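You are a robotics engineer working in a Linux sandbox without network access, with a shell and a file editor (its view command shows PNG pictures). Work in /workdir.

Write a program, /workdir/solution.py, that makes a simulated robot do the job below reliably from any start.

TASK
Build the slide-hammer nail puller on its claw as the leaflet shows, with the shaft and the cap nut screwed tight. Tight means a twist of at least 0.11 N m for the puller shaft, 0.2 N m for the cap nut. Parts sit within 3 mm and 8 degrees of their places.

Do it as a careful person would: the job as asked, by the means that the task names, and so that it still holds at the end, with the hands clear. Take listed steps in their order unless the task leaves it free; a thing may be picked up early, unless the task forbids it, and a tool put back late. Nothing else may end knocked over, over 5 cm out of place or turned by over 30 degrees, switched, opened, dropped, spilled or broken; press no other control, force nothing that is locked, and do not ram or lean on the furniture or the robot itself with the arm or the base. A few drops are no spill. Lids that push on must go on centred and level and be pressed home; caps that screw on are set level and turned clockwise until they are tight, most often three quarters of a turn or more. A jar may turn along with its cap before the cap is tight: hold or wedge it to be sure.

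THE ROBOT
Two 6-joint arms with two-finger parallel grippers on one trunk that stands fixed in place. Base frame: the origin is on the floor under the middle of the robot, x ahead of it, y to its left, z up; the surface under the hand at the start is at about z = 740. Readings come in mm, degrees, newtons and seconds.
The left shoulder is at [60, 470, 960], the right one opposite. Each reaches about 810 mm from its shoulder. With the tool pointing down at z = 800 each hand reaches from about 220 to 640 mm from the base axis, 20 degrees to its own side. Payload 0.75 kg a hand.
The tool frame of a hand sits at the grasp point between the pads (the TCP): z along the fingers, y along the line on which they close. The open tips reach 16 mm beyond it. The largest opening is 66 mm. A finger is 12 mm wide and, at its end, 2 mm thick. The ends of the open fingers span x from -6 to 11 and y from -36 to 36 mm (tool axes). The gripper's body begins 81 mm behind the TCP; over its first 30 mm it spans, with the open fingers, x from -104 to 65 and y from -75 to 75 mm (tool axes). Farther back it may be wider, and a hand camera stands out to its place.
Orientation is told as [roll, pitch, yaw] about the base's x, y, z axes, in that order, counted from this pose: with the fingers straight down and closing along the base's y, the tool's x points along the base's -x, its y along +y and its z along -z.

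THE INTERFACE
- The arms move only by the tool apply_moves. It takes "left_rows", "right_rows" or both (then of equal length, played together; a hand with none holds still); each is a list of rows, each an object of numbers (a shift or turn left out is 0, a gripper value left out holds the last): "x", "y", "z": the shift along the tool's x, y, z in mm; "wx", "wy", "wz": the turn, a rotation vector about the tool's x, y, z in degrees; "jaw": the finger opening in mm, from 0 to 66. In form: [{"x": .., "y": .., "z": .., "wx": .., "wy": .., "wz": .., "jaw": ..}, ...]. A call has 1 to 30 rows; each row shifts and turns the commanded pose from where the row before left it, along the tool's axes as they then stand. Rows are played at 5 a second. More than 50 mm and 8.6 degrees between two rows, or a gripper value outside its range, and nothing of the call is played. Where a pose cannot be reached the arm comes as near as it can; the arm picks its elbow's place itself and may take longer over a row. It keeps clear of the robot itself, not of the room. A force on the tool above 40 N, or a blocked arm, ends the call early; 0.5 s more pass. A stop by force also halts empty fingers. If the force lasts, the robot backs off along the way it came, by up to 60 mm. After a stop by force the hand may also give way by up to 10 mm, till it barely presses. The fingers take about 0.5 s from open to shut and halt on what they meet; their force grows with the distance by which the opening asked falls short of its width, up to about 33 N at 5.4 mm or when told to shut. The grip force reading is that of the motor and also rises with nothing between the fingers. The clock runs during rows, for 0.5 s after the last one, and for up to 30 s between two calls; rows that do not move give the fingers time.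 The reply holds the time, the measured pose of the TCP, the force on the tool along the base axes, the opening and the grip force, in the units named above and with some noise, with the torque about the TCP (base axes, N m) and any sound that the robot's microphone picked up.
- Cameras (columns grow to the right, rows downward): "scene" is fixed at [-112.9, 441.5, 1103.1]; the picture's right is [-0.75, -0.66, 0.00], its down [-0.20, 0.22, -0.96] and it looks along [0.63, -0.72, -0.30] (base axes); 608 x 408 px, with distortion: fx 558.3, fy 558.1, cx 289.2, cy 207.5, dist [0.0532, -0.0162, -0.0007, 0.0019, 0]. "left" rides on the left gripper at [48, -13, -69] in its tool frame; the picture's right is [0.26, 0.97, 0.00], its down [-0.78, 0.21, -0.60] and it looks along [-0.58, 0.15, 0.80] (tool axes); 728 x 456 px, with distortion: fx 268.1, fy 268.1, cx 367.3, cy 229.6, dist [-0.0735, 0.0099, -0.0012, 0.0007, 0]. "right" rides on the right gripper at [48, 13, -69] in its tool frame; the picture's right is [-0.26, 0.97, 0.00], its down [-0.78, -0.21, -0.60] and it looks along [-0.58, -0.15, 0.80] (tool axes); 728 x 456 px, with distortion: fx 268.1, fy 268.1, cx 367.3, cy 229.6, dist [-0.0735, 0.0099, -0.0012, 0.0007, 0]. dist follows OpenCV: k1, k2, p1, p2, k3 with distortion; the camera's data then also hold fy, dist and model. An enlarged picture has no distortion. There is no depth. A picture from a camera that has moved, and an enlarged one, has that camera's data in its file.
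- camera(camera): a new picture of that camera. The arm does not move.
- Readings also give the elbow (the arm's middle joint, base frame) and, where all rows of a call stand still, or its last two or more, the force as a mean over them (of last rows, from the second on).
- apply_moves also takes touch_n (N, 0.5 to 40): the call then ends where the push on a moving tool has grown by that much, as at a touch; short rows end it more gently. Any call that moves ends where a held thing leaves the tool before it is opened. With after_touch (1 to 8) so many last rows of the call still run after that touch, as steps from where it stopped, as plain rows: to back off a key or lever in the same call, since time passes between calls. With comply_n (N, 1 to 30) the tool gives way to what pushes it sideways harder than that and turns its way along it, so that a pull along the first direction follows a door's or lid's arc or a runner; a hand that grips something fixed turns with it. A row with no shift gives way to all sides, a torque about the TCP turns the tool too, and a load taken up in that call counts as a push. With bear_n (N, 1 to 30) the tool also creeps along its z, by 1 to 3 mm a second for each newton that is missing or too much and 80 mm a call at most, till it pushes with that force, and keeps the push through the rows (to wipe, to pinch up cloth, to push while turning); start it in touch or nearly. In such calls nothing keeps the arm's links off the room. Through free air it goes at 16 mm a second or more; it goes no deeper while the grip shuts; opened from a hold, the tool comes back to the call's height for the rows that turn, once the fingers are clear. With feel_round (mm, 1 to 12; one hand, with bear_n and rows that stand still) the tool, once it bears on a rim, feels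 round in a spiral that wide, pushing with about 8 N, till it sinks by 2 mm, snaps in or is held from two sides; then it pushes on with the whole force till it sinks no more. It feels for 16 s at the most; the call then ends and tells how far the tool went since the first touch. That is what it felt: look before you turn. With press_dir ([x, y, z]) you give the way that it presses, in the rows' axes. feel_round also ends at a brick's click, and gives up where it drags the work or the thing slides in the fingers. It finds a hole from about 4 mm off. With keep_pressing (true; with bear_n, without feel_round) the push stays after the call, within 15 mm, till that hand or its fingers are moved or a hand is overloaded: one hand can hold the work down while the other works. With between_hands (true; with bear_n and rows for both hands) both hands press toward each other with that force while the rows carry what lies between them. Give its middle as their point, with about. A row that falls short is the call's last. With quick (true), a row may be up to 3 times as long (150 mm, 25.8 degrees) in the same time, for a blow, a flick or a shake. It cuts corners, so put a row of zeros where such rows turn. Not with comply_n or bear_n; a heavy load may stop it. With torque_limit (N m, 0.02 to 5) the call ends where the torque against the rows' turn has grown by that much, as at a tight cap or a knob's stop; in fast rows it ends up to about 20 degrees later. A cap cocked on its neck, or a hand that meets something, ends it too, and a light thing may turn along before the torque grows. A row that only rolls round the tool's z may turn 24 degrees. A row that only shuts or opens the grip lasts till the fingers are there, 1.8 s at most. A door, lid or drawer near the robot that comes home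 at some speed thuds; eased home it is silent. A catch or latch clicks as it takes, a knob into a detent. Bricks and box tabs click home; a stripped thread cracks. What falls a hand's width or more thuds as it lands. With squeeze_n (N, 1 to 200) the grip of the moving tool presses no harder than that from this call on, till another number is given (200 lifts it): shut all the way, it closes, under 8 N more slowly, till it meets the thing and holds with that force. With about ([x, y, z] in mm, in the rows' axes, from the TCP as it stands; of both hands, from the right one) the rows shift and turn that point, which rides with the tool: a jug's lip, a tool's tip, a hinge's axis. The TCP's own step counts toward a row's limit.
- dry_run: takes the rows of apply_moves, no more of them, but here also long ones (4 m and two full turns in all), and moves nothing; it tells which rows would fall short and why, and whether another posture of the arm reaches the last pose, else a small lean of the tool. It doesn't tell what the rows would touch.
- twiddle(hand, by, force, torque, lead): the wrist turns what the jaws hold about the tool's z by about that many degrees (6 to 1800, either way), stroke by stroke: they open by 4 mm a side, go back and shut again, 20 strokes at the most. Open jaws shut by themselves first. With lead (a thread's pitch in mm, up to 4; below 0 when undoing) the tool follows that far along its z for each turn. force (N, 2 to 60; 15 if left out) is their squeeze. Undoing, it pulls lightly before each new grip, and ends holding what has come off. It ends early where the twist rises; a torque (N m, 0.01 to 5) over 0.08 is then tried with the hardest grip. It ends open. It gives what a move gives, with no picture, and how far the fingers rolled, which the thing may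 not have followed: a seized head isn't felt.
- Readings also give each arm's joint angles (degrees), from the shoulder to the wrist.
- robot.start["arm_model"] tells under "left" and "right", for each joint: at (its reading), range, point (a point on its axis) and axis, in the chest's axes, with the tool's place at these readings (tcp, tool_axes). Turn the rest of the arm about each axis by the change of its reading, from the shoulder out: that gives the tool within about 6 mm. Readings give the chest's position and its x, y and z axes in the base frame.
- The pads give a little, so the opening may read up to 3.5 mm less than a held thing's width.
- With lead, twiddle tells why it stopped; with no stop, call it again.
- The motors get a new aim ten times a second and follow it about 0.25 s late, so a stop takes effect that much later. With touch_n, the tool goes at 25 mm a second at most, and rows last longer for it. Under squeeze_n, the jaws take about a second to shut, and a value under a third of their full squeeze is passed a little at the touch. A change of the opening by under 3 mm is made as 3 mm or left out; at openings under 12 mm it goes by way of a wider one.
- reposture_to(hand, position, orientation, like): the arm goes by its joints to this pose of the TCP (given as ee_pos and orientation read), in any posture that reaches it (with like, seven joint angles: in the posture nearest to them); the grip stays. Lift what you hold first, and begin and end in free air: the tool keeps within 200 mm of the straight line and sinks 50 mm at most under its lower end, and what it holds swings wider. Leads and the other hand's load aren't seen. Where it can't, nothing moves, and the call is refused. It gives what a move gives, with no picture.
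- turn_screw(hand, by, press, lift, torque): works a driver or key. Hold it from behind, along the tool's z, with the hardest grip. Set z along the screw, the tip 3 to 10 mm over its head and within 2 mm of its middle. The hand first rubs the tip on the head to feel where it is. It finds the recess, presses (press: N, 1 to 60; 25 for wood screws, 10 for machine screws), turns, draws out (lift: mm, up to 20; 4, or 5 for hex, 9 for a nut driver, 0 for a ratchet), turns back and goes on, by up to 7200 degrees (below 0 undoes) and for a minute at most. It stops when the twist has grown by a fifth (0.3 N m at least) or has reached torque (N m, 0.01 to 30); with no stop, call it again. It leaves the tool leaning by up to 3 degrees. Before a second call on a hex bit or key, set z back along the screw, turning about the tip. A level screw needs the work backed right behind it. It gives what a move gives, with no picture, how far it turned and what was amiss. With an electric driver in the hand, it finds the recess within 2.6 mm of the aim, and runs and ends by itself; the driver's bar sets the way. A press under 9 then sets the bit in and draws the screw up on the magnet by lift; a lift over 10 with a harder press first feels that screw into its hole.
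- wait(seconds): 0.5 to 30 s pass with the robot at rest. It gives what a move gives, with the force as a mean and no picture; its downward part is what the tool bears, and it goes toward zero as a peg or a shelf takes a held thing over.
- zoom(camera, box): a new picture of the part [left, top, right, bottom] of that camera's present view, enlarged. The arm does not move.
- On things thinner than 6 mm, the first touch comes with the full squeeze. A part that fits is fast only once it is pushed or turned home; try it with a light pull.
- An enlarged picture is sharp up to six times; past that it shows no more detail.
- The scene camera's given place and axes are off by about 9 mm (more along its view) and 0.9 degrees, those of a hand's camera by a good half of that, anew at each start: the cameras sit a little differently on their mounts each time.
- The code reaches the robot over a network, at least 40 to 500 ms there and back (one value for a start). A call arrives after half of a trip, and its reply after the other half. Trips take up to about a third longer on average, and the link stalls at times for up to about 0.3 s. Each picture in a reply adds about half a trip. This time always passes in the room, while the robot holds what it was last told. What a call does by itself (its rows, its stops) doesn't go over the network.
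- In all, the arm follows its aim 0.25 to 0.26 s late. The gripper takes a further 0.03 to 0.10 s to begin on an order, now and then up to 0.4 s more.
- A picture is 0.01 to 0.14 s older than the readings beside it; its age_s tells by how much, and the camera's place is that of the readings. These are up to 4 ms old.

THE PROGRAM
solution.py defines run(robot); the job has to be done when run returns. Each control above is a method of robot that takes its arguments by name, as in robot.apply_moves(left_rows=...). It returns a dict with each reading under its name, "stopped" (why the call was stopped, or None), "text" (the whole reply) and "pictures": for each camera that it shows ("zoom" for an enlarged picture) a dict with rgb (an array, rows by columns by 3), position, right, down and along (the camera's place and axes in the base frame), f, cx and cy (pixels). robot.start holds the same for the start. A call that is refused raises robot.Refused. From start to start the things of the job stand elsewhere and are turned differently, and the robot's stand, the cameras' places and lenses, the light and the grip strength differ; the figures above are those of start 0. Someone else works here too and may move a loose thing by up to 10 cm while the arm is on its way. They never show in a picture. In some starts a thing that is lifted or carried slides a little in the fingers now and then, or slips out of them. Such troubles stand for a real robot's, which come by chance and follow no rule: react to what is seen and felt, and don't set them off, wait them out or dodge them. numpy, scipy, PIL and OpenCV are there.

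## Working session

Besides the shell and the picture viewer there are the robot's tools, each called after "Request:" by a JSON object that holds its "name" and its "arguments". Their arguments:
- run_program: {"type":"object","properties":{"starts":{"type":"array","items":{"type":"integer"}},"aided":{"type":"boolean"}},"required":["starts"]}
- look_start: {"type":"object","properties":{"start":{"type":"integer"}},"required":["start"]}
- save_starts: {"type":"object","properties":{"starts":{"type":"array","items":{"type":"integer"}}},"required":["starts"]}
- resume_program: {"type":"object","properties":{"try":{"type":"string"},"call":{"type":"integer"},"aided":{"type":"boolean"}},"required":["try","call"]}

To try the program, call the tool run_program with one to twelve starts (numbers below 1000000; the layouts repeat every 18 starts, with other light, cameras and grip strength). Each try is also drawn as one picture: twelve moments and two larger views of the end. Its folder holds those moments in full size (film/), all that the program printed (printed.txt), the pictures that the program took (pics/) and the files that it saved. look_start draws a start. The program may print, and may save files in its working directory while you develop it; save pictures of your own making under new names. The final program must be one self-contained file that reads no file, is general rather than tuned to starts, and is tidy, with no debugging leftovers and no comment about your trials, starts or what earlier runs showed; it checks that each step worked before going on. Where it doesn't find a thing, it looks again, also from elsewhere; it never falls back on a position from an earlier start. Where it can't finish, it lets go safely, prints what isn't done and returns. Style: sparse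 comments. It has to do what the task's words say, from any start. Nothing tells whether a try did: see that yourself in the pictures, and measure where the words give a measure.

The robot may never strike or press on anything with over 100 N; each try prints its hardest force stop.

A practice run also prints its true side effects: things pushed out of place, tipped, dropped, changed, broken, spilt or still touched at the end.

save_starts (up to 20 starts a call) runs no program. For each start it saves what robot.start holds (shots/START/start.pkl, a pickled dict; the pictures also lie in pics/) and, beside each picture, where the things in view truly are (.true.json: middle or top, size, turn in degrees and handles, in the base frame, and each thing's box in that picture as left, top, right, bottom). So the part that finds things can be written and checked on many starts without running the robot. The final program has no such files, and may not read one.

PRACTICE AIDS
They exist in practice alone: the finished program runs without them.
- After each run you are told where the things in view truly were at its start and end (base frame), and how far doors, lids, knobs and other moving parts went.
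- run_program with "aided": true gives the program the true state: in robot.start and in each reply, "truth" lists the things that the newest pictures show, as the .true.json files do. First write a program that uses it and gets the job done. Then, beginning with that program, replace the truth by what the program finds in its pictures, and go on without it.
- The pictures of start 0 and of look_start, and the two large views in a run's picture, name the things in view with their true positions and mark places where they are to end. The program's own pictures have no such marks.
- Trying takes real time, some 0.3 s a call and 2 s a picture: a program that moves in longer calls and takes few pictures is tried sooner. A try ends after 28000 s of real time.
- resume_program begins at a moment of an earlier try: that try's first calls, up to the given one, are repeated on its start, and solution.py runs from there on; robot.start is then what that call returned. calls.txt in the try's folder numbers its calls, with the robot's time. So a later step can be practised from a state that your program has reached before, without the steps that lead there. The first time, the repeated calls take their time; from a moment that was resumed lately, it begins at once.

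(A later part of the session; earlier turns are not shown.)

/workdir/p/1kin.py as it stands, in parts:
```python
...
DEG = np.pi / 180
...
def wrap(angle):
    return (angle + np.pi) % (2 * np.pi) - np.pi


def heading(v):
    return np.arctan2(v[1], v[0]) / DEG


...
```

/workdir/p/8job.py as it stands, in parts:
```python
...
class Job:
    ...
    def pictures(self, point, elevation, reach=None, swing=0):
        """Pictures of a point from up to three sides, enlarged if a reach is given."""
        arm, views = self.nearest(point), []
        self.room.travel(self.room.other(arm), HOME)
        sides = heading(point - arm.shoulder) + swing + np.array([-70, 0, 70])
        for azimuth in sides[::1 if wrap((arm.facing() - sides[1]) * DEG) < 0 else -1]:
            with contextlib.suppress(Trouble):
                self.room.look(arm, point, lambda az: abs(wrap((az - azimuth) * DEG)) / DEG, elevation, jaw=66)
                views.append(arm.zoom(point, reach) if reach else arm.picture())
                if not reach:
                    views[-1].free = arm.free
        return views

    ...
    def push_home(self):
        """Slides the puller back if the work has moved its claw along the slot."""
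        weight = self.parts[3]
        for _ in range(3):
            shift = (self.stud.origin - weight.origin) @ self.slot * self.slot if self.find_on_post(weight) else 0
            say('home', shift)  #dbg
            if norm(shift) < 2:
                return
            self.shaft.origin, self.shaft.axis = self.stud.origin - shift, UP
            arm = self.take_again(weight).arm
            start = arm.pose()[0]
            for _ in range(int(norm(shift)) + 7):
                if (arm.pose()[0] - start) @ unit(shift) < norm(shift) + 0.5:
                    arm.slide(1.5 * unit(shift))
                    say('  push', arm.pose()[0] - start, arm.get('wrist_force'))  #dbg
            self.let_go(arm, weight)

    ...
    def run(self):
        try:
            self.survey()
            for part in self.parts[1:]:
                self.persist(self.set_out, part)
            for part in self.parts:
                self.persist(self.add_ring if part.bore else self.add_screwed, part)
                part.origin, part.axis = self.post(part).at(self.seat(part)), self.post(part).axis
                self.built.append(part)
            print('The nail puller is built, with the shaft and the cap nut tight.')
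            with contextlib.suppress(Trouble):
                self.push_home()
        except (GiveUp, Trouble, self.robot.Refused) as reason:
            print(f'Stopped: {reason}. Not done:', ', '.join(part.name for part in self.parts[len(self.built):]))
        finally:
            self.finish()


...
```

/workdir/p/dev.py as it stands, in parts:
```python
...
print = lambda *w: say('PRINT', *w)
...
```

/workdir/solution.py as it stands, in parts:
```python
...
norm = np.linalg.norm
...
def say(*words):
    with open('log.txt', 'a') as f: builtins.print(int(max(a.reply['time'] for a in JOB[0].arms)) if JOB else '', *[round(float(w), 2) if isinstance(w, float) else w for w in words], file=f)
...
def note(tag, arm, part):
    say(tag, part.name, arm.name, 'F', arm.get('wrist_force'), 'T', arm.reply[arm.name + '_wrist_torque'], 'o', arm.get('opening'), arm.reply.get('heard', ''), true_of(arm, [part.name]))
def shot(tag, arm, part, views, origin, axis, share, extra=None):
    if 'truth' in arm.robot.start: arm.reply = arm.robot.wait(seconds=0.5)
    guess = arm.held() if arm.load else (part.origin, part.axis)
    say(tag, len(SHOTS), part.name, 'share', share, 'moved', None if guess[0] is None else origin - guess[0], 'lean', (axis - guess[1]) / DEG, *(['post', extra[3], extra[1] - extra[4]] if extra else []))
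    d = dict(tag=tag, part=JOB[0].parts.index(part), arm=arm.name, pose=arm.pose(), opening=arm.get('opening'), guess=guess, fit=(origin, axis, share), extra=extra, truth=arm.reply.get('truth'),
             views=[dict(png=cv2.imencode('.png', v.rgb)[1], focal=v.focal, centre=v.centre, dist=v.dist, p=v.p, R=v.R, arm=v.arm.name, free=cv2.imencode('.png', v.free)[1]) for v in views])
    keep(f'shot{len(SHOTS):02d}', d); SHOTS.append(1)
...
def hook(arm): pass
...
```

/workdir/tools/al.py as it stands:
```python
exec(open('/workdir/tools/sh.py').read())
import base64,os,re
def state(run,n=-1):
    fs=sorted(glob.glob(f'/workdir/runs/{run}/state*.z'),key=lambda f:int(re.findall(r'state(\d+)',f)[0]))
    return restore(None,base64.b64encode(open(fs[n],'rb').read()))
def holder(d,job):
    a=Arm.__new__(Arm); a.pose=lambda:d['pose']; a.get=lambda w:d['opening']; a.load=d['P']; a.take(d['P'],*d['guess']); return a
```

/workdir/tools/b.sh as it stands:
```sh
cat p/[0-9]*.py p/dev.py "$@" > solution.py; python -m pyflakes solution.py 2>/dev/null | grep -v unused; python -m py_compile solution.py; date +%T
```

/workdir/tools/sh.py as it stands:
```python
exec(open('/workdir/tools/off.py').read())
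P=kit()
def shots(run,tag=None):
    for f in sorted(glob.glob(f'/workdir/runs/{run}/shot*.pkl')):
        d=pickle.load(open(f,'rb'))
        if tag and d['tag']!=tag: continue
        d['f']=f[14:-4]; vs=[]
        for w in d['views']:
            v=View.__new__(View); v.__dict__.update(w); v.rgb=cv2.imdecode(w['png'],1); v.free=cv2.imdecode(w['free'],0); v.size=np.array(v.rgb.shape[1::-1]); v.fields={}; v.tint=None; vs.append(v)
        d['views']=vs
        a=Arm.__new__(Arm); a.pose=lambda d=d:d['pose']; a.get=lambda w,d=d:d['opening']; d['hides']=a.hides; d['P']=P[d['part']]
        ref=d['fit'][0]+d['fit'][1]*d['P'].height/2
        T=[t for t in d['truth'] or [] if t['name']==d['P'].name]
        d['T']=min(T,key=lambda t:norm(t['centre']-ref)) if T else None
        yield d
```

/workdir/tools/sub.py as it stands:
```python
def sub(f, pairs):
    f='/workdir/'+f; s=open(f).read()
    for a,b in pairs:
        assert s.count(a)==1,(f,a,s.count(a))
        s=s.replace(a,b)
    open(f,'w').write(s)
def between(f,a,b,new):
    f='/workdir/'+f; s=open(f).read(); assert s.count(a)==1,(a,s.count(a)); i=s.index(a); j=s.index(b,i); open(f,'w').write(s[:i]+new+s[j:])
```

```bash
cd /workdir; cat > /tmp/r.py <<'E'
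exec(open('/workdir/tools/al.py').read())
for run in sorted(glob.glob('/workdir/runs/02[57]_start*')):
    name=run.split('/')[-1]
    prev=None
    for d in shots(name,'align'):
        if d['part']!=0: break
        if len(d['views'])==1:
            if 'stud' not in prev:
                pass
            v=d['views'][0]; o,a,_=d['fit']
            pv=prev['views']; ang=[heading(prev['fit'][0]-w.p) for w in pv]
            log=open(run+'/log.txt').read().split('\n'); i=[k for k,l in enumerate(log) if f"align {int(d['f'].split('shot')[1])} " in l][0]
            ways=[re.findall(r'way (\S+) (\[.*?\])',l)[0] for l in log[i-7:i] if ' way ' in l]
            print(d['f'],'FAIL' if d['T']['foot_top_z'][0]>779 else 'ok  ','angle',round(abs(wrap((ang[0]-ang[1])*DEG))/DEG),'tilt',d['T']['tilt'],(prev['fit'][1][:2]/DEG),[w[1] for w in ways if w[0] in('15.0','12.4','9.8')])
        else: prev=d
E
python /tmp/r.py
```

```text
025_start19/shot05 ok   angle 39 tilt 1 [1.5 1.2] ['[ 0.3 -1.4 -0.8]', '[ 0.2 -0.2 -0. ]', '[ 0.2 -0.5 -0.3]']
025_start20/shot04 ok   angle 60 tilt 1 [1.  1.1] ['[0.9 1.1 2.7]', '[0.  0.1 2.5]', '[0.6 0.4 2.7]']
025_start22/shot04 ok   angle 61 tilt 1 [1.3 1.8] ['[ 0.3 -1.2  1.9]', '[0.7 0.4 1.1]', '[0.3 0.4 0.9]']
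025_start23/shot07 ok   angle 60 tilt 1 [1.5 1.9] ['[ 0.9 -0.3  1. ]', '[ 0.3 -0.9  0.4]', '[ 0.4 -0.2  0.7]']
025_start25/shot04 FAIL angle 59 tilt 2 [2.  1.7] ['[1.8 0.6 4.7]', '[0.3 0.6 3.4]', '[ 0.3 -0.7  3.2]']
025_start25/shot07 ok   angle 40 tilt 1 [1.2 1.7] ['[ 0.1  0.  -0.2]', '[ 0.4 -1.1  0.2]', '[ 0.1 -0.7  0.4]']
025_start27/shot05 ok   angle 40 tilt 1 [1.7 1.4] ['[0.5 0.2 1.5]', '[-0.4 -0.9 -0.9]', '[-0.  -0.2  0.5]']
025_start28/shot06 ok   angle 59 tilt 2 [1.2 1.8] ['[0.  2.2 2.2]', '[1.1 0.4 4.1]', '[-0.8 -0.5  2.1]']
025_start29/shot05 ok   angle 40 tilt 1 [1.8 2. ] ['[-0.6  0.4  0.2]', '[ 0.1 -0.5  0.4]', '[-0.  -1.   0.9]']
025_start31/shot04 ok   angle 60 tilt 1 [1. 2.] ['[-0.3  0.4  1.4]', '[-1.2 -0.9  0.7]', '[0.6 0.  2.8]']
025_start32/shot04 ok   angle 61 tilt 1 [1.5 0.6] ['[-0.   0.1  1.1]', '[-0.7  0.5  0.5]', '[0.2 0.1 2. ]']
025_start35/shot03 ok   angle 40 tilt 1 [1.7 1.6] ['[ 0.1 -1.3 -0.1]', '[-0.7 -0.5 -0.5]', '[-0.   0.7 -0.1]']
027_start21/shot08 FAIL angle 30 tilt 2 [1.7 1.2] ['[ 1.1 -0.4 -0. ]', '[ 1.1 -0.5 -0.1]', '[0.5 0.  1.5]']
027_start21/shot12 FAIL angle 69 tilt 2 [1.3 1.2] ['[-0.7 -0.6 -0.5]', '[ 0.9 -0.6  0.8]', '[0.3 1.  0.9]']
027_start21/shot15 FAIL angle 61 tilt 2 [1.2 1.3] ['[0.4 0.4 0.9]', '[0.8 0.8 0.3]', '[ 0.6 -0.5  0.4]']
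027_start21/shot22 ok   angle 30 tilt 1 [1.8 1.9] ['[ 1.1 -0.   0.5]', '[1.4 0.7 1.4]', '[0.4 1.1 1.6]']
027_start27/shot04 ok   angle 40 tilt 1 [1.9 1.2] ['[1.2 0.9 2.2]', '[0.2 0.6 2.9]', '[0.3 0.1 1.9]']
027_start32/shot08 FAIL angle 40 tilt 3 [1.4 1.3] ['[-1.  -0.7 -0.1]', '[-0.1 -0.1  0.2]', '[ 0.8 -0.1  2.5]']
027_start32/shot10 ok   angle 40 tilt 1 [0.2 1.6] ['[-0.1  0.2 -0.1]', '[-0.4 -1.   0.3]', '[0.1 0.4 0.1]']
027_start34/shot02 FAIL angle 58 tilt 3 [1.4 1.9] ['[1.9 1.3 3.7]', '[-0.3  0.1  1.9]', '[-0.8  0.8  3.6]']
027_start34/shot04 ok   angle 39 tilt 1 [1.6 2. ] ['[-0.7 -1.  -2.2]', '[-0.5 -0.5 -1. ]', '[-1.  -0.1 -1.1]']
027_start36/shot07 ok   angle 60 tilt 1 [1.  0.9] ['[ 0.2 -0.   0.3]', '[ 0.4 -0.9  0.4]', '[-0.3  0.2 -0.3]']
027_start38/shot08 FAIL angle 39 tilt 1 [2.1 2.1] ['[-0.4 -0.6  0.1]', '[ 0.6 -0.5 -0.5]', '[ 1.6 -0.5  1.6]']
027_start38/shot11 ok   angle 70 tilt 1 [1.1 0.4] ['[ 0.2 -1.  -0.3]', '[ 0.6 -1.1  0.4]', '[0.6 0.7 0.6]']
027_start42/shot13 FAIL angle 80 tilt 3 [1.6 2.7] ['[ 1.8 -0.   2. ]', '[-0.8 -0.4 -1.1]', '[ 0.4 -0.6  1.3]']
027_start42/shot16 ok   angle 60 tilt 1 [1.5 1.6] ['[-0.1 -0.8 -0. ]', '[-0.5  0.1  0.2]', '[ 0.1 -0.   0.9]']
027_start44/shot09 FAIL angle 30 tilt 1 [1.1 2.6] ['[-0.7 -0.3 -0.5]', '[1.2 0.3 1.4]', '[0.5 1.4 1. ]']
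027_start44/shot12 ok   angle 69 tilt 1 [1.8 1.1] ['[0.9 1.2 1.8]', '[-1.1  0.2  0.4]', '[-0.2 -0.9 -0.1]']
027_start46/shot06 ok   angle 60 tilt 1 [1.7 1.7] ['[ 1.  -0.4  3.4]', '[-1.4 -0.9  1.2]', '[0.3 0.  3.6]']
027_start48/shot05 ok   angle 60 tilt 1 [0.9 1.6] ['[1.4 0.1 2.5]', '[ 0.5 -0.8  2. ]', '[-0.2  0.4  1.4]']
```

```bash
cd /workdir; for d in runs/027_start*; do echo "${d##*/} $(grep ' home ' $d/log.txt | sed 's/.*home//' | tr '\n' ' ') $(grep FINAL $d/log.txt | grep -o "('pull'[^)]*)\|claw.*" | tr '\n' ' ')"; done; grep -h 'push\| home' runs/027_start48/log.txt; grep -h 'push\| home' runs/027_start34/log.txt
```

```text
027_start21  [-0.  -1.1 -0. ]  ('pull', 450, -98, 886, 0) claw [[450.0, -81.0, 765.0]] 
027_start27  [-0.  -1.6 -0. ]  ('pull', 450, -150, 886, 0) claw [[450.0, -131.0, 765.0]] 
027_start32  [ 0.  -0.6 -0. ]  ('pull', 450, -100, 886, 0) claw [[450.0, -81.0, 765.0]] 
027_start34  [-0.  -0.1 -0. ]  ('pull', 500, -49, 886, 0) claw [] 
027_start36  [ 0.  -1.4 -0. ]  ('pull', 450, -150, 886, 0) claw [] 
027_start38  [-0.  -0.4 -0. ]  ('pull', 450, -150, 886, 0) claw [[450.0, -131.0, 765.0]] 
027_start42  [ 0.  -0.8 -0. ]  ('pull', 450, -100, 886, 0) claw [[450.0, -81.0, 765.0]] 
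027_start44  [-0.  -0.2 -0. ]  ('pull', 500, -150, 886, 0) claw [[500.0, -131.0, 765.0]] 
027_start46  ('pull', 450, -98, 886, 0) claw [[450.0, -81.0, 765.0]] 
027_start48  [-0.  -2.8 -0. ]  [-0. -1. -0.]  ('pull', 450, -99, 886, 0) claw [] 
1430 home [-0.  -2.8 -0. ]
1440   push [-0.1 -0.  -0.1] [-0.3  3.  -3. ]
1441   push [-0.2 -0.1 -0.1] [ 0.5  4.7 -3.3]
1441   push [-0.4 -0.3 -0.1] [ 1.   4.8 -3. ]
1442   push [-1.  -0.9  0. ] [ 3.1  7.8 -4.2]
1443   push [-1.2 -1.1  0. ] [ 4.4  8.5 -6.4]
1444   push [-1.5 -1.4 -0.1] [ 4.5  9.1 -6.3]
1444   push [-1.5 -1.8 -0.1] [ 6.1 11.1 -6.2]
1445   push [-1.7 -2.3 -0. ] [ 7.  13.4 -8.1]
1446   push [-2.2 -2.7 -0.1] [ 8.1 12.5 -8.7]
1464 home [-0. -1. -0.]
2822 home [-0.  -0.1 -0. ]
```

```bash
cd /workdir; python - <<'E'
exec(open('tools/sub.py').read())
sub('p/8job.py',[
("""        for _ in range(3):
            shift = (self.stud""","""        for near_enough in 1.2, 2, 2:
            shift = (self.stud"""),
("if norm(shift) < 2:","if norm(shift) < near_enough:"),
("""            print('The nail puller is built, with the shaft and the cap nut tight.')
            with contextlib.suppress(Trouble):
                self.push_home()
""","""            with contextlib.suppress(Trouble):
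                self.push_home()
            print('The nail puller is built, with the shaft and the cap nut tight.')
"""),
])
E
cat > tools/final.sh <<'E'
cd /workdir; cat p/[0-9]*.py | grep -v '#dbg$' > solution.py; python -m pyflakes solution.py; python -m py_compile solution.py; wc -l solution.py; grep -n 'say(\|note(\|shot(\|hook(' solution.py; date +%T
E
sh tools/final.sh; sh tools/b.sh
```

```text
1731 solution.py
13:08:25
13:08:25
python3.13: No module named pyflakes
```

Request:
{"name": "run_program", "arguments": {"starts": [100,101,102,103,104,105,106,107,108,109], "aided": false}}

```text
start 100: the program ran to its end; ended at 1507 s after 1032 calls; force stops 0; side effects: none; picture: runs/028_start100/film.png
truly, at the start (base frame, mm): anvil ring middle [253.0, 85.0, 744.0], turned 91.0 degrees; rubber buffer middle [496.0, 56.0, 745.0], turned 42.0 degrees; sliding weight middle [354.0, -168.0, 769.0], turned 87.0 degrees; stop collar middle [574.0, 215.0, 746.0], turned 104.0 degrees; brass ferrule middle [451.0, -230.0, 744.0], turned -27.0 degrees; leather grip middle [370.0, 134.0, 749.0], turned 151.0 degrees; white spacer middle [536.0, -189.0, 744.0], turned 172.0 degrees; leather grip middle [548.0, -27.0, 749.0], turned -158.0 degrees; brass ferrule middle [546.0, -89.0, 744.0], turned -22.0 degrees; puller shaft middle [286.0, -111.0, 760.0], turned 180.0 degrees; cap nut middle [354.0, -32.0, 750.0], turned -155.0 degrees; wax middle [315.0, 225.0, 749.0], turned -78.0 degrees; pins middle [405.0, 225.0, 749.0], turned -95.0 degrees; tote end middle [410.0, -427.0, 827.0], turned -90.0 degrees; puller claw middle [450.0, -81.0, 765.0], turned -90.0 degrees; tote end middle [410.0, -469.0, 827.0], turned -90.0 degrees
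truly, at the end (base frame, mm): anvil ring middle [450.0, -100.0, 796.0], turned -68.0 degrees; rubber buffer middle [450.0, -100.0, 806.0], turned 122.0 degrees; sliding weight middle [450.0, -100.0, 840.0], turned 9.0 degrees; stop collar middle [450.0, -100.0, 921.0], turned 8.0 degrees; brass ferrule middle [450.0, -99.0, 931.0], turned 173.0 degrees; leather grip middle [450.0, -100.0, 972.0], turned 118.0 degrees; white spacer middle [450.0, -100.0, 959.0], turned 155.0 degrees; leather grip middle [450.0, -100.0, 945.0], turned -151.0 degrees; brass ferrule middle [450.0, -100.0, 986.0], turned 9.0 degrees; puller shaft middle [450.0, -100.0, 886.0], turned 25.0 degrees; cap nut middle [450.0, -100.0, 1001.0], turned -133.0 degrees; tote end middle [410.0, -469.0, 827.0], turned -90.0 degrees; tote end middle [410.0, -427.0, 827.0], turned -90.0 degrees; cross divider middle [410.0, -511.0, 770.0], turned -90.0 degrees; blue card box inner wall middle [272.0, 430.0, 741.0], turned to 0.0 degrees (shut 90.0, open 0.0); blue card box wall top middle [299.0, 430.0, 741.0], turned to -0.0 degrees (shut 90.0, open 0.0)
truly, parts that move: blue card box inner wall turns from 90 (shut) to 0 (open) degrees: 0 at the start, 0 to 0 on the way, 0 at the end; blue card box wall top turns from 90 (shut) to 0 (open) degrees: -0 at the start, -0 to -0 on the way, -0 at the end; blue card box front wall turns from 90 (shut) to 0 (open) degrees: -0 at the start, -0 to -0 on the way, -0 at the end; blue card box right front ear turns from 90 (shut) to 0 (open) degrees: -0 at the start, -0 to -0 on the way, -0 at the end; blue card box right back ear turns from 90 (shut) to 0 (open) degrees: 0 at the start, 0 to 0 on the way, 0 at the end; blue card box right side turns from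 90 (shut) to 0 (open) degrees: 0 at the start, 0 to 0 on the way, 0 at the end; blue card box right lid wing turns from 90 (shut) to 0 (open) degrees: 0 at the start, 0 to 0 on the way, 0 at the end; blue card box back wall turns from 90 (shut) to 0 (open) degrees: -0 at the start, -0 to -0 on the way, -0 at the end

start 101: the program ran to its end; ended at 1474 s after 911 calls; force stops 0; side effects: none; picture: runs/028_start101/film.png
truly, at the start (base frame, mm): anvil ring middle [445.0, -271.0, 744.0], turned 60.0 degrees; rubber buffer middle [529.0, 3.0, 745.0], turned 9.0 degrees; sliding weight middle [421.0, -201.0, 769.0], turned -72.0 degrees; stop collar middle [497.0, 117.0, 746.0], turned 27.0 degrees; brass ferrule middle [560.0, -87.0, 744.0], turned -92.0 degrees; leather grip middle [537.0, 56.0, 749.0], turned -7.0 degrees; white spacer middle [451.0, 59.0, 744.0], turned 170.0 degrees; leather grip middle [552.0, -155.0, 749.0], turned -23.0 degrees; brass ferrule middle [238.0, -169.0, 744.0], turned 26.0 degrees; puller shaft middle [286.0, -111.0, 760.0], turned 180.0 degrees; cap nut middle [331.0, 23.0, 750.0], turned 173.0 degrees; tote end middle [410.0, -427.0, 827.0], turned -90.0 degrees; tote end middle [410.0, -469.0, 827.0], turned -90.0 degrees; puller claw middle [450.0, -81.0, 765.0], turned -90.0 degrees; cross divider middle [410.0, -511.0, 770.0], turned -90.0 degrees; handle rod middle [559.0, -510.0, 762.0], turned 0.0 degrees
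truly, at the end (base frame, mm): anvil ring middle [451.0, -99.0, 796.0], turned -95.0 degrees; rubber buffer middle [451.0, -99.0, 806.0], turned -9.0 degrees; sliding weight middle [450.0, -99.0, 840.0], turned 141.0 degrees; stop collar middle [450.0, -100.0, 921.0], turned -62.0 degrees; brass ferrule middle [450.0, -99.0, 986.0], turned -149.0 degrees; leather grip middle [450.0, -99.0, 972.0], turned -18.0 degrees; white spacer middle [450.0, -99.0, 959.0], turned 162.0 degrees; leather grip middle [450.0, -99.0, 945.0], turned -37.0 degrees; brass ferrule middle [450.0, -99.0, 931.0], turned -148.0 degrees; puller shaft middle [450.0, -99.0, 886.0], turned 25.0 degrees; cap nut middle [450.0, -99.0, 1001.0], turned 44.0 degrees; tote end middle [410.0, -469.0, 827.0], turned -90.0 degrees; tote end middle [410.0, -427.0, 827.0], turned -90.0 degrees; cross divider middle [410.0, -511.0, 770.0], turned -90.0 degrees; blue card box inner wall middle [272.0, 430.0, 741.0], turned to 0.0 degrees (shut 90.0, open 0.0); blue card box wall top middle [299.0, 430.0, 741.0], turned to -0.0 degrees (shut 90.0, open 0.0)
truly, parts that move: blue card box inner wall turns from 90 (shut) to 0 (open) degrees: 0 at the start, 0 to 0 on the way, 0 at the end; blue card box wall top turns from 90 (shut) to 0 (open) degrees: -0 at the start, -0 to -0 on the way, -0 at the end; blue card box right front ear turns from 90 (shut) to 0 (open) degrees: -0 at the start, -0 to -0 on the way, -0 at the end; blue card box front wall turns from 90 (shut) to 0 (open) degrees: -0 at the start, -0 to -0 on the way, -0 at the end; blue card box right back ear turns from 90 (shut) to 0 (open) degrees: 0 at the start, 0 to 0 on the way, 0 at the end; blue card box right side turns from 90 (shut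) to 0 (open) degrees: 0 at the start, 0 to 0 on the way, 0 at the end; blue card box right lid wing turns from 90 (shut) to 0 (open) degrees: 0 at the start, 0 to 0 on the way, 0 at the end; blue card box back wall turns from 90 (shut) to 0 (open) degrees: -0 at the start, -0 to -0 on the way, -0 at the end

start 102: the program ran to its end; ended at 1195 s after 856 calls; force stops 0; side effects: none; picture: runs/028_start102/film.png
truly, at the start (base frame, mm): anvil ring middle [338.0, -244.0, 744.0], turned -132.0 degrees; rubber buffer middle [411.0, -273.0, 745.0], turned -140.0 degrees; sliding weight middle [487.0, -208.0, 769.0], turned -140.0 degrees; stop collar middle [364.0, -133.0, 746.0], turned 147.0 degrees; brass ferrule middle [426.0, 123.0, 744.0], turned -85.0 degrees; leather grip middle [288.0, 144.0, 749.0], turned -138.0 degrees; white spacer middle [572.0, -95.0, 744.0], turned 69.0 degrees; leather grip middle [467.0, 48.0, 749.0], turned -116.0 degrees; brass ferrule middle [590.0, -208.0, 744.0], turned -2.0 degrees; puller shaft middle [286.0, -110.0, 760.0], turned -180.0 degrees; cap nut middle [507.0, -294.0, 750.0], turned 126.0 degrees; puller claw middle [450.0, -81.0, 765.0], turned -90.0 degrees; wax middle [315.0, 225.0, 749.0], turned -78.0 degrees; pins middle [405.0, 225.0, 749.0], turned -95.0 degrees; tote end middle [410.0, -427.0, 827.0], turned -90.0 degrees; brads middle [495.0, 220.0, 749.0], turned -81.0 degrees
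truly, at the end (base frame, mm): anvil ring middle [450.0, -99.0, 796.0], turned -156.0 degrees; rubber buffer middle [450.0, -100.0, 806.0], turned -156.0 degrees; sliding weight middle [449.0, -100.0, 840.0], turned 83.0 degrees; stop collar middle [450.0, -100.0, 921.0], turned -151.0 degrees; brass ferrule middle [450.0, -100.0, 986.0], turned -114.0 degrees; leather grip middle [450.0, -100.0, 972.0], turned -173.0 degrees; white spacer middle [450.0, -100.0, 959.0], turned 44.0 degrees; leather grip middle [450.0, -100.0, 945.0], turned -109.0 degrees; brass ferrule middle [450.0, -100.0, 931.0], turned -4.0 degrees; puller shaft middle [450.0, -100.0, 886.0], turned 24.0 degrees; cap nut middle [450.0, -100.0, 1001.0], turned -8.0 degrees; tote end middle [410.0, -469.0, 827.0], turned -90.0 degrees; tote end middle [410.0, -427.0, 827.0], turned -90.0 degrees; cross divider middle [410.0, -511.0, 770.0], turned -90.0 degrees; cross divider middle [410.0, -553.0, 770.0], turned -90.0 degrees; blue card box inner wall middle [272.0, 430.0, 741.0], turned to 0.0 degrees (shut 90.0, open 0.0)
truly, parts that move: blue card box inner wall turns from 90 (shut) to 0 (open) degrees: 0 at the start, 0 to 0 on the way, 0 at the end; blue card box wall top turns from 90 (shut) to 0 (open) degrees: -0 at the start, -0 to -0 on the way, -0 at the end; blue card box front wall turns from 90 (shut) to 0 (open) degrees: -0 at the start, -0 to -0 on the way, -0 at the end; blue card box left front ear turns from 90 (shut) to 0 (open) degrees: -0 at the start, -0 to -0 on the way, -0 at the end; blue card box right front ear turns from 90 (shut) to 0 (open) degrees: -0 at the start, -0 to -0 on the way, -0 at the end; blue card box right back ear turns from 90 (shut) to 0 (open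) degrees: 0 at the start, 0 to 0 on the way, 0 at the end; blue card box right side turns from 90 (shut) to 0 (open) degrees: 0 at the start, 0 to 0 on the way, 0 at the end; blue card box right lid wing turns from 90 (shut) to 0 (open) degrees: 0 at the start, 0 to 0 on the way, 0 at the end

start 103: the program ran to its end; ended at 1583 s after 961 calls; force stops 0; side effects: none; picture: runs/028_start103/film.png
truly, at the start (base frame, mm): anvil ring middle [499.0, -243.0, 744.0], turned -179.0 degrees; rubber buffer middle [342.0, -108.0, 745.0], turned -26.0 degrees; sliding weight middle [432.0, -202.0, 769.0], turned 141.0 degrees; stop collar middle [413.0, 34.0, 746.0], turned 20.0 degrees; brass ferrule middle [516.0, 12.0, 744.0], turned -152.0 degrees; leather grip middle [557.0, 128.0, 749.0], turned 93.0 degrees; white spacer middle [589.0, -218.0, 744.0], turned -88.0 degrees; leather grip middle [518.0, -189.0, 749.0], turned -88.0 degrees; brass ferrule middle [376.0, 132.0, 744.0], turned -133.0 degrees; puller shaft middle [286.0, -111.0, 760.0], turned 180.0 degrees; cap nut middle [419.0, -272.0, 750.0], turned 166.0 degrees; tote end middle [410.0, -427.0, 827.0], turned -90.0 degrees; tote end middle [410.0, -469.0, 827.0], turned -90.0 degrees; puller claw middle [450.0, -81.0, 765.0], turned -90.0 degrees; cross divider middle [410.0, -511.0, 770.0], turned -90.0 degrees; wax middle [315.0, 225.0, 749.0], turned -78.0 degrees
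truly, at the end (base frame, mm): anvil ring middle [450.0, -100.0, 796.0], turned 69.0 degrees; rubber buffer middle [450.0, -100.0, 806.0], turned 117.0 degrees; sliding weight middle [450.0, -100.0, 840.0], turned -8.0 degrees; stop collar middle [450.0, -100.0, 921.0], turned 11.0 degrees; brass ferrule middle [450.0, -100.0, 931.0], turned -123.0 degrees; leather grip middle [450.0, -100.0, 945.0], turned 27.0 degrees; white spacer middle [450.0, -100.0, 959.0], turned -57.0 degrees; leather grip middle [450.0, -100.0, 972.0], turned -178.0 degrees; brass ferrule middle [450.0, -100.0, 986.0], turned -142.0 degrees; puller shaft middle [450.0, -100.0, 886.0], turned 23.0 degrees; cap nut middle [450.0, -100.0, 1001.0], turned -54.0 degrees; tote end middle [410.0, -469.0, 827.0], turned -90.0 degrees; tote end middle [410.0, -427.0, 827.0], turned -90.0 degrees; cross divider middle [410.0, -511.0, 770.0], turned -90.0 degrees; cross divider middle [410.0, -553.0, 770.0], turned -90.0 degrees; blue card box right side middle [419.0, 319.0, 741.0], turned to 0.0 degrees (shut 90.0, open 0.0)
truly, parts that move: blue card box inner wall turns from 90 (shut) to 0 (open) degrees: 0 at the start, 0 to 0 on the way, 0 at the end; blue card box wall top turns from 90 (shut) to 0 (open) degrees: -0 at the start, -0 to -0 on the way, -0 at the end; blue card box right front ear turns from 90 (shut) to 0 (open) degrees: -0 at the start, -0 to -0 on the way, -0 at the end; blue card box front wall turns from 90 (shut) to 0 (open) degrees: -0 at the start, -0 to -0 on the way, -0 at the end; blue card box right back ear turns from 90 (shut) to 0 (open) degrees: 0 at the start, 0 to 0 on the way, 0 at the end; blue card box right side turns from 90 (shut) to 0 (open) degrees: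 0 at the start, 0 to 0 on the way, 0 at the end; blue card box right lid wing turns from 90 (shut) to 0 (open) degrees: 0 at the start, 0 to 0 on the way, 0 at the end; blue card box back wall turns from 90 (shut) to 0 (open) degrees: -0 at the start, -0 to -0 on the way, -0 at the end

start 104: the program ran to its end; ended at 1453 s after 866 calls; force stops 0; side effects: none; picture: runs/028_start104/film.png
truly, at the start (base frame, mm): anvil ring middle [367.0, -116.0, 744.0], turned 124.0 degrees; rubber buffer middle [480.0, -289.0, 745.0], turned 170.0 degrees; sliding weight middle [566.0, -203.0, 769.0], turned -69.0 degrees; stop collar middle [279.0, 44.0, 746.0], turned -3.0 degrees; brass ferrule middle [560.0, -4.0, 744.0], turned -117.0 degrees; leather grip middle [436.0, 77.0, 749.0], turned -51.0 degrees; white spacer middle [572.0, -279.0, 744.0], turned 159.0 degrees; leather grip middle [364.0, -223.0, 749.0], turned -178.0 degrees; brass ferrule middle [384.0, 101.0, 744.0], turned -90.0 degrees; puller shaft middle [286.0, -111.0, 760.0], turned 180.0 degrees; cap nut middle [405.0, 15.0, 750.0], turned 41.0 degrees; tote end middle [410.0, -427.0, 827.0], turned -90.0 degrees; tote end middle [410.0, -469.0, 827.0], turned -90.0 degrees; cross divider middle [410.0, -511.0, 770.0], turned -90.0 degrees; handle rod middle [559.0, -510.0, 762.0], turned 0.0 degrees; cross divider middle [410.0, -553.0, 770.0], turned -90.0 degrees
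truly, at the end (base frame, mm): anvil ring middle [450.0, -100.0, 796.0], turned 174.0 degrees; rubber buffer middle [450.0, -100.0, 806.0], turned 143.0 degrees; sliding weight middle [450.0, -100.0, 840.0], turned -101.0 degrees; stop collar middle [450.0, -100.0, 921.0], turned -68.0 degrees; brass ferrule middle [450.0, -100.0, 986.0], turned -133.0 degrees; leather grip middle [450.0, -100.0, 972.0], turned -73.0 degrees; white spacer middle [450.0, -100.0, 959.0], turned -163.0 degrees; leather grip middle [450.0, -100.0, 945.0], turned 13.0 degrees; brass ferrule middle [450.0, -100.0, 931.0], turned -83.0 degrees; puller shaft middle [450.0, -100.0, 886.0], turned 26.0 degrees; cap nut middle [450.0, -100.0, 1001.0], turned 49.0 degrees; tote end middle [410.0, -469.0, 827.0], turned -90.0 degrees; tote end middle [410.0, -427.0, 827.0], turned -90.0 degrees; cross divider middle [410.0, -511.0, 770.0], turned -90.0 degrees; cross divider middle [410.0, -553.0, 770.0], turned -90.0 degrees; blue card box middle [419.0, 430.0, 741.0], turned -90.0 degrees
truly, parts that move: blue card box inner wall turns from 90 (shut) to 0 (open) degrees: 0 at the start, 0 to 0 on the way, 0 at the end; blue card box wall top turns from 90 (shut) to 0 (open) degrees: -0 at the start, -0 to -0 on the way, -0 at the end; blue card box right front ear turns from 90 (shut) to 0 (open) degrees: -0 at the start, -0 to -0 on the way, -0 at the end; blue card box front wall turns from 90 (shut) to 0 (open) degrees: -0 at the start, -0 to -0 on the way, -0 at the end; blue card box right back ear turns from 90 (shut) to 0 (open) degrees: 0 at the start, 0 to 0 on the way, 0 at the end; blue card box right side turns from 90 (shut) to 0 (open) degrees: 0 at the start, 0 to 0 on the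 way, 0 at the end; blue card box right lid wing turns from 90 (shut) to 0 (open) degrees: 0 at the start, 0 to 0 on the way, 0 at the end; blue card box back wall turns from 90 (shut) to 0 (open) degrees: -0 at the start, -0 to -0 on the way, -0 at the end

start 105: the program ran to its end; ended at 1990 s after 1178 calls; force stops 1, the hardest at 40 N; side effects: none; picture: runs/028_start105/film.png
truly, at the start (base frame, mm): anvil ring middle [439.0, 15.0, 744.0], turned -80.0 degrees; rubber buffer middle [499.0, -99.0, 745.0], turned 156.0 degrees; sliding weight middle [642.0, 89.0, 769.0], turned -8.0 degrees; stop collar middle [356.0, 204.0, 746.0], turned -68.0 degrees; brass ferrule middle [441.0, -133.0, 744.0], turned -146.0 degrees; leather grip middle [569.0, 188.0, 749.0], turned -88.0 degrees; white spacer middle [438.0, 68.0, 744.0], turned 55.0 degrees; leather grip middle [505.0, 107.0, 749.0], turned 35.0 degrees; brass ferrule middle [569.0, -192.0, 744.0], turned -61.0 degrees; puller shaft middle [386.0, -11.0, 760.0], turned 180.0 degrees; cap nut middle [478.0, 171.0, 750.0], turned 87.0 degrees; wax middle [415.0, 325.0, 749.0], turned -78.0 degrees; tote end middle [510.0, -327.0, 827.0], turned -90.0 degrees; puller claw middle [550.0, 19.0, 765.0], turned -90.0 degrees; pins middle [505.0, 325.0, 749.0], turned -95.0 degrees; tote end middle [510.0, -369.0, 827.0], turned -90.0 degrees
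truly, at the end (base frame, mm): anvil ring middle [550.0, 0.0, 796.0], turned -14.0 degrees; rubber buffer middle [551.0, 0.0, 806.0], turned 118.0 degrees; sliding weight middle [551.0, 0.0, 840.0], turned -28.0 degrees; stop collar middle [550.0, -1.0, 921.0], turned -72.0 degrees; brass ferrule middle [550.0, -1.0, 931.0], turned 133.0 degrees; leather grip middle [550.0, -1.0, 945.0], turned -159.0 degrees; white spacer middle [550.0, -1.0, 959.0], turned 101.0 degrees; leather grip middle [550.0, -1.0, 972.0], turned 44.0 degrees; brass ferrule middle [550.0, -1.0, 986.0], turned 32.0 degrees; puller shaft middle [550.0, 0.0, 886.0], turned 42.0 degrees; cap nut middle [550.0, -1.0, 1001.0], turned 139.0 degrees; blue card box inner wall middle [372.0, 530.0, 741.0], turned to 0.0 degrees (shut 90.0, open 0.0); blue card box wall top middle [399.0, 530.0, 741.0], turned to -0.0 degrees (shut 90.0, open 0.0); tote end middle [510.0, -369.0, 827.0], turned -90.0 degrees; blue card box right front ear middle [424.0, 419.0, 741.0], turned to -0.0 degrees (shut 90.0, open 0.0); blue card box front wall middle [426.0, 530.0, 741.0], turned to -0.0 degrees (shut 90.0, open 0.0)
truly, parts that move: blue card box inner wall turns from 90 (shut) to 0 (open) degrees: 0 at the start, 0 to 0 on the way, 0 at the end; blue card box wall top turns from 90 (shut) to 0 (open) degrees: -0 at the start, -0 to -0 on the way, -0 at the end; blue card box right front ear turns from 90 (shut) to 0 (open) degrees: -0 at the start, -0 to -0 on the way, -0 at the end; blue card box front wall turns from 90 (shut) to 0 (open) degrees: -0 at the start, -0 to -0 on the way, -0 at the end; blue card box right side turns from 90 (shut) to 0 (open) degrees: 0 at the start, 0 to 0 on the way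, 0 at the end; blue card box right back ear turns from 90 (shut) to 0 (open) degrees: 0 at the start, 0 to 0 on the way, 0 at the end; blue card box right lid wing turns from 90 (shut) to 0 (open) degrees: 0 at the start, 0 to 0 on the way, 0 at the end

start 106: the program ran to its end; ended at 1932 s after 1277 calls; force stops 0; side effects: none; picture: runs/028_start106/film.png
truly, at the start (base frame, mm): anvil ring middle [485.0, 81.0, 744.0], turned 117.0 degrees; rubber buffer middle [499.0, 171.0, 745.0], turned 44.0 degrees; sliding weight middle [393.0, -115.0, 769.0], turned -41.0 degrees; stop collar middle [557.0, 184.0, 746.0], turned -13.0 degrees; brass ferrule middle [570.0, -142.0, 744.0], turned 27.0 degrees; leather grip middle [306.0, 174.0, 749.0], turned 8.0 degrees; white spacer middle [377.0, -250.0, 744.0], turned -141.0 degrees; leather grip middle [584.0, 72.0, 749.0], turned 116.0 degrees; brass ferrule middle [467.0, -149.0, 744.0], turned -18.0 degrees; puller shaft middle [336.0, -60.0, 760.0], turned -180.0 degrees; cap nut middle [415.0, 78.0, 750.0], turned -160.0 degrees; tote end middle [460.0, -377.0, 827.0], turned -90.0 degrees; tote end middle [460.0, -419.0, 827.0], turned -90.0 degrees; wax middle [365.0, 275.0, 749.0], turned -78.0 degrees; cross divider middle [460.0, -461.0, 770.0], turned -90.0 degrees; puller claw middle [500.0, -31.0, 765.0], turned -90.0 degrees
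truly, at the end (base frame, mm): anvil ring middle [500.0, -50.0, 796.0], turned -160.0 degrees; rubber buffer middle [500.0, -50.0, 806.0], turned 9.0 degrees; sliding weight middle [500.0, -50.0, 840.0], turned -148.0 degrees; stop collar middle [501.0, -50.0, 921.0], turned -84.0 degrees; brass ferrule middle [501.0, -50.0, 986.0], turned -27.0 degrees; leather grip middle [501.0, -50.0, 972.0], turned -17.0 degrees; white spacer middle [501.0, -50.0, 959.0], turned 63.0 degrees; leather grip middle [501.0, -50.0, 945.0], turned 137.0 degrees; brass ferrule middle [501.0, -50.0, 931.0], turned -115.0 degrees; puller shaft middle [500.0, -50.0, 886.0], turned 70.0 degrees; cap nut middle [500.0, -50.0, 1001.0], turned -168.0 degrees; tote end middle [460.0, -419.0, 827.0], turned -90.0 degrees; tote end middle [460.0, -377.0, 827.0], turned -90.0 degrees; cross divider middle [460.0, -461.0, 770.0], turned -90.0 degrees; cross divider middle [460.0, -503.0, 770.0], turned -90.0 degrees; blue card box right front ear middle [374.0, 370.0, 741.0], turned to -0.0 degrees (shut 90.0, open 0.0)
truly, parts that move: blue card box inner wall turns from 90 (shut) to 0 (open) degrees: 0 at the start, 0 to 0 on the way, 0 at the end; blue card box wall top turns from 90 (shut) to 0 (open) degrees: -0 at the start, -0 to -0 on the way, -0 at the end; blue card box front wall turns from 90 (shut) to 0 (open) degrees: -0 at the start, -0 to -0 on the way, -0 at the end; blue card box right front ear turns from 90 (shut) to 0 (open) degrees: -0 at the start, -0 to -0 on the way, -0 at the end; blue card box right side turns from 90 (shut) to 0 (open) degrees: 0 at the start, 0 to 0 on the way, 0 at the end; blue card box right back ear turns from 90 (shut) to 0 (open) degrees: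 0 at the start, 0 to 0 on the way, 0 at the end; blue card box left front ear turns from 90 (shut) to 0 (open) degrees: -0 at the start, -0 to -0 on the way, -0 at the end; blue card box right lid wing turns from 90 (shut) to 0 (open) degrees: 0 at the start, 0 to 0 on the way, 0 at the end

start 107: the program ran to its end; ended at 1664 s after 894 calls; force stops 0; side effects: none; picture: runs/028_start107/film.png
truly, at the start (base frame, mm): anvil ring middle [410.0, -270.0, 744.0], turned 112.0 degrees; rubber buffer middle [430.0, -30.0, 745.0], turned 135.0 degrees; sliding weight middle [275.0, -329.0, 769.0], turned -7.0 degrees; stop collar middle [482.0, -324.0, 746.0], turned 78.0 degrees; brass ferrule middle [550.0, -182.0, 744.0], turned -124.0 degrees; leather grip middle [562.0, -115.0, 749.0], turned 82.0 degrees; white spacer middle [362.0, -17.0, 744.0], turned 171.0 degrees; leather grip middle [283.0, 2.0, 749.0], turned -2.0 degrees; brass ferrule middle [340.0, 110.0, 744.0], turned 58.0 degrees; puller shaft middle [286.0, -161.0, 760.0], turned 180.0 degrees; cap nut middle [497.0, -37.0, 750.0], turned 122.0 degrees; tote end middle [410.0, -477.0, 827.0], turned -90.0 degrees; tote end middle [410.0, -519.0, 827.0], turned -90.0 degrees; cross divider middle [410.0, -561.0, 770.0], turned -90.0 degrees; wax middle [315.0, 175.0, 749.0], turned -78.0 degrees; pins middle [405.0, 175.0, 749.0], turned -95.0 degrees
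truly, at the end (base frame, mm): anvil ring middle [450.0, -150.0, 796.0], turned -43.0 degrees; rubber buffer middle [451.0, -150.0, 806.0], turned 141.0 degrees; sliding weight middle [450.0, -150.0, 840.0], turned 95.0 degrees; stop collar middle [450.0, -150.0, 921.0], turned -108.0 degrees; brass ferrule middle [450.0, -150.0, 986.0], turned -171.0 degrees; leather grip middle [450.0, -150.0, 945.0], turned 75.0 degrees; white spacer middle [450.0, -150.0, 959.0], turned -135.0 degrees; leather grip middle [450.0, -150.0, 972.0], turned -150.0 degrees; brass ferrule middle [450.0, -150.0, 931.0], turned 32.0 degrees; puller shaft middle [450.0, -150.0, 886.0], turned 26.0 degrees; cap nut middle [450.0, -150.0, 1001.0], turned 139.0 degrees; tote end middle [410.0, -477.0, 827.0], turned -90.0 degrees; tote end middle [410.0, -519.0, 827.0], turned -90.0 degrees; cross divider middle [410.0, -561.0, 770.0], turned -90.0 degrees; blue card box front wall middle [326.0, 380.0, 741.0], turned to -0.0 degrees (shut 90.0, open 0.0); cross divider middle [410.0, -603.0, 770.0], turned -90.0 degrees
truly, parts that move: blue card box left front ear turns from 90 (shut) to 0 (open) degrees: -0 at the start, -0 to -0 on the way, -0 at the end; blue card box inner wall turns from 90 (shut) to 0 (open) degrees: 0 at the start, 0 to 0 on the way, 0 at the end; blue card box wall top turns from 90 (shut) to 0 (open) degrees: -0 at the start, -0 to -0 on the way, -0 at the end; blue card box front wall turns from 90 (shut) to 0 (open) degrees: -0 at the start, -0 to -0 on the way, -0 at the end; blue card box right front ear turns from 90 (shut) to 0 (open) degrees: -0 at the start, -0 to -0 on the way, -0 at the end; blue card box right back ear turns from 90 (shut) to 0 (open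) degrees: 0 at the start, 0 to 0 on the way, 0 at the end; blue card box back wall turns from 90 (shut) to 0 (open) degrees: -0 at the start, -0 to -0 on the way, -0 at the end; blue card box right side turns from 90 (shut) to 0 (open) degrees: 0 at the start, 0 to 0 on the way, 0 at the end

start 108: the program ran to its end; ended at 1312 s after 894 calls; force stops 0; side effects: none; picture: runs/028_start108/film.png
truly, at the start (base frame, mm): anvil ring middle [377.0, -218.0, 744.0], turned -48.0 degrees; rubber buffer middle [576.0, -166.0, 745.0], turned 172.0 degrees; sliding weight middle [591.0, -274.0, 769.0], turned -4.0 degrees; stop collar middle [591.0, -56.0, 746.0], turned -120.0 degrees; brass ferrule middle [364.0, -285.0, 744.0], turned -63.0 degrees; leather grip middle [341.0, 50.0, 749.0], turned -34.0 degrees; white spacer middle [429.0, -294.0, 744.0], turned 81.0 degrees; leather grip middle [487.0, -355.0, 749.0], turned -12.0 degrees; brass ferrule middle [489.0, -289.0, 744.0], turned 21.0 degrees; puller shaft middle [286.0, -161.0, 760.0], turned 180.0 degrees; cap nut middle [343.0, -17.0, 750.0], turned 81.0 degrees; tote end middle [410.0, -477.0, 827.0], turned -90.0 degrees; tote end middle [410.0, -519.0, 827.0], turned -90.0 degrees; wax middle [315.0, 175.0, 749.0], turned -78.0 degrees; puller claw middle [450.0, -131.0, 765.0], turned -90.0 degrees; pins middle [405.0, 175.0, 749.0], turned -95.0 degrees
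truly, at the end (base frame, mm): anvil ring middle [450.0, -150.0, 796.0], turned -121.0 degrees; rubber buffer middle [450.0, -150.0, 806.0], turned 135.0 degrees; sliding weight middle [450.0, -150.0, 840.0], turned -77.0 degrees; stop collar middle [450.0, -151.0, 921.0], turned -169.0 degrees; brass ferrule middle [450.0, -151.0, 986.0], turned 133.0 degrees; leather grip middle [450.0, -151.0, 972.0], turned -85.0 degrees; white spacer middle [450.0, -151.0, 959.0], turned -68.0 degrees; leather grip middle [450.0, -150.0, 945.0], turned 167.0 degrees; brass ferrule middle [450.0, -150.0, 931.0], turned -165.0 degrees; puller shaft middle [450.0, -150.0, 886.0], turned 24.0 degrees; cap nut middle [450.0, -150.0, 1001.0], turned 129.0 degrees; tote end middle [410.0, -477.0, 827.0], turned -90.0 degrees; tote end middle [410.0, -519.0, 827.0], turned -90.0 degrees; cross divider middle [410.0, -561.0, 770.0], turned -90.0 degrees; cross divider middle [410.0, -603.0, 770.0], turned -90.0 degrees; blue card box middle [419.0, 380.0, 741.0], turned -90.0 degrees
truly, parts that move: blue card box left front ear turns from 90 (shut) to 0 (open) degrees: -0 at the start, -0 to -0 on the way, -0 at the end; blue card box inner wall turns from 90 (shut) to 0 (open) degrees: 0 at the start, 0 to 0 on the way, 0 at the end; blue card box wall top turns from 90 (shut) to 0 (open) degrees: -0 at the start, -0 to -0 on the way, -0 at the end; blue card box front wall turns from 90 (shut) to 0 (open) degrees: -0 at the start, -0 to -0 on the way, -0 at the end; blue card box right front ear turns from 90 (shut) to 0 (open) degrees: -0 at the start, -0 to -0 on the way, -0 at the end; blue card box right back ear turns from 90 (shut) to 0 (open) degrees: 0 at the start, 0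 to 0 on the way, 0 at the end; blue card box back wall turns from 90 (shut) to 0 (open) degrees: -0 at the start, -0 to -0 on the way, -0 at the end; blue card box right side turns from 90 (shut) to 0 (open) degrees: 0 at the start, 0 to 0 on the way, 0 at the end

start 109: the program ran to its end; ended at 1306 s after 872 calls; force stops 0; side effects: none; picture: runs/028_start109/film.png
truly, at the start (base frame, mm): anvil ring middle [340.0, -312.0, 744.0], turned 81.0 degrees; rubber buffer middle [555.0, 88.0, 745.0], turned 165.0 degrees; sliding weight middle [419.0, 24.0, 769.0], turned -87.0 degrees; stop collar middle [410.0, -229.0, 746.0], turned 67.0 degrees; brass ferrule middle [587.0, -120.0, 744.0], turned 47.0 degrees; leather grip middle [570.0, -45.0, 749.0], turned -173.0 degrees; white spacer middle [337.0, -223.0, 744.0], turned 80.0 degrees; leather grip middle [543.0, -265.0, 749.0], turned 119.0 degrees; brass ferrule middle [481.0, 150.0, 744.0], turned 45.0 degrees; puller shaft middle [286.0, -110.0, 760.0], turned -180.0 degrees; cap nut middle [342.0, -97.0, 750.0], turned 96.0 degrees; puller claw middle [450.0, -81.0, 765.0], turned -90.0 degrees; wax middle [315.0, 225.0, 749.0], turned -78.0 degrees; pins middle [405.0, 225.0, 749.0], turned -95.0 degrees; tote end middle [410.0, -427.0, 827.0], turned -90.0 degrees; brads middle [495.0, 220.0, 749.0], turned -81.0 degrees
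truly, at the end (base frame, mm): anvil ring middle [450.0, -99.0, 796.0], turned 56.0 degrees; rubber buffer middle [450.0, -100.0, 806.0], turned -125.0 degrees; sliding weight middle [450.0, -100.0, 840.0], turned -69.0 degrees; stop collar middle [450.0, -100.0, 921.0], turned -78.0 degrees; brass ferrule middle [450.0, -100.0, 931.0], turned 38.0 degrees; leather grip middle [450.0, -100.0, 972.0], turned 160.0 degrees; white spacer middle [450.0, -100.0, 959.0], turned -91.0 degrees; leather grip middle [450.0, -100.0, 945.0], turned 45.0 degrees; brass ferrule middle [450.0, -100.0, 986.0], turned -61.0 degrees; puller shaft middle [450.0, -100.0, 886.0], turned 24.0 degrees; tote end middle [410.0, -469.0, 827.0], turned -90.0 degrees; tote end middle [410.0, -427.0, 827.0], turned -90.0 degrees; blue card box inner wall middle [272.0, 430.0, 741.0], turned to 0.0 degrees (shut 90.0, open 0.0); blue card box wall top middle [298.0, 430.0, 741.0], turned to -0.0 degrees (shut 90.0, open 0.0); cross divider middle [410.0, -511.0, 770.0], turned -90.0 degrees; blue card box front wall middle [326.0, 430.0, 741.0], turned to -0.0 degrees (shut 90.0, open 0.0)
truly, parts that move: blue card box inner wall turns from 90 (shut) to 0 (open) degrees: 0 at the start, 0 to 0 on the way, 0 at the end; blue card box wall top turns from 90 (shut) to 0 (open) degrees: -0 at the start, -0 to -0 on the way, -0 at the end; blue card box right front ear turns from 90 (shut) to 0 (open) degrees: -0 at the start, -0 to -0 on the way, -0 at the end; blue card box front wall turns from 90 (shut) to 0 (open) degrees: -0 at the start, -0 to -0 on the way, -0 at the end; blue card box right back ear turns from 90 (shut) to 0 (open) degrees: 0 at the start, 0 to 0 on the way, 0 at the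 end; blue card box right side turns from 90 (shut) to 0 (open) degrees: 0 at the start, 0 to 0 on the way, 0 at the end; blue card box right lid wing turns from 90 (shut) to 0 (open) degrees: 0 at the start, 0 to 0 on the way, 0 at the end; blue card box back wall turns from 90 (shut) to 0 (open) degrees: -0 at the start, -0 to -0 on the way, -0 at the end
```

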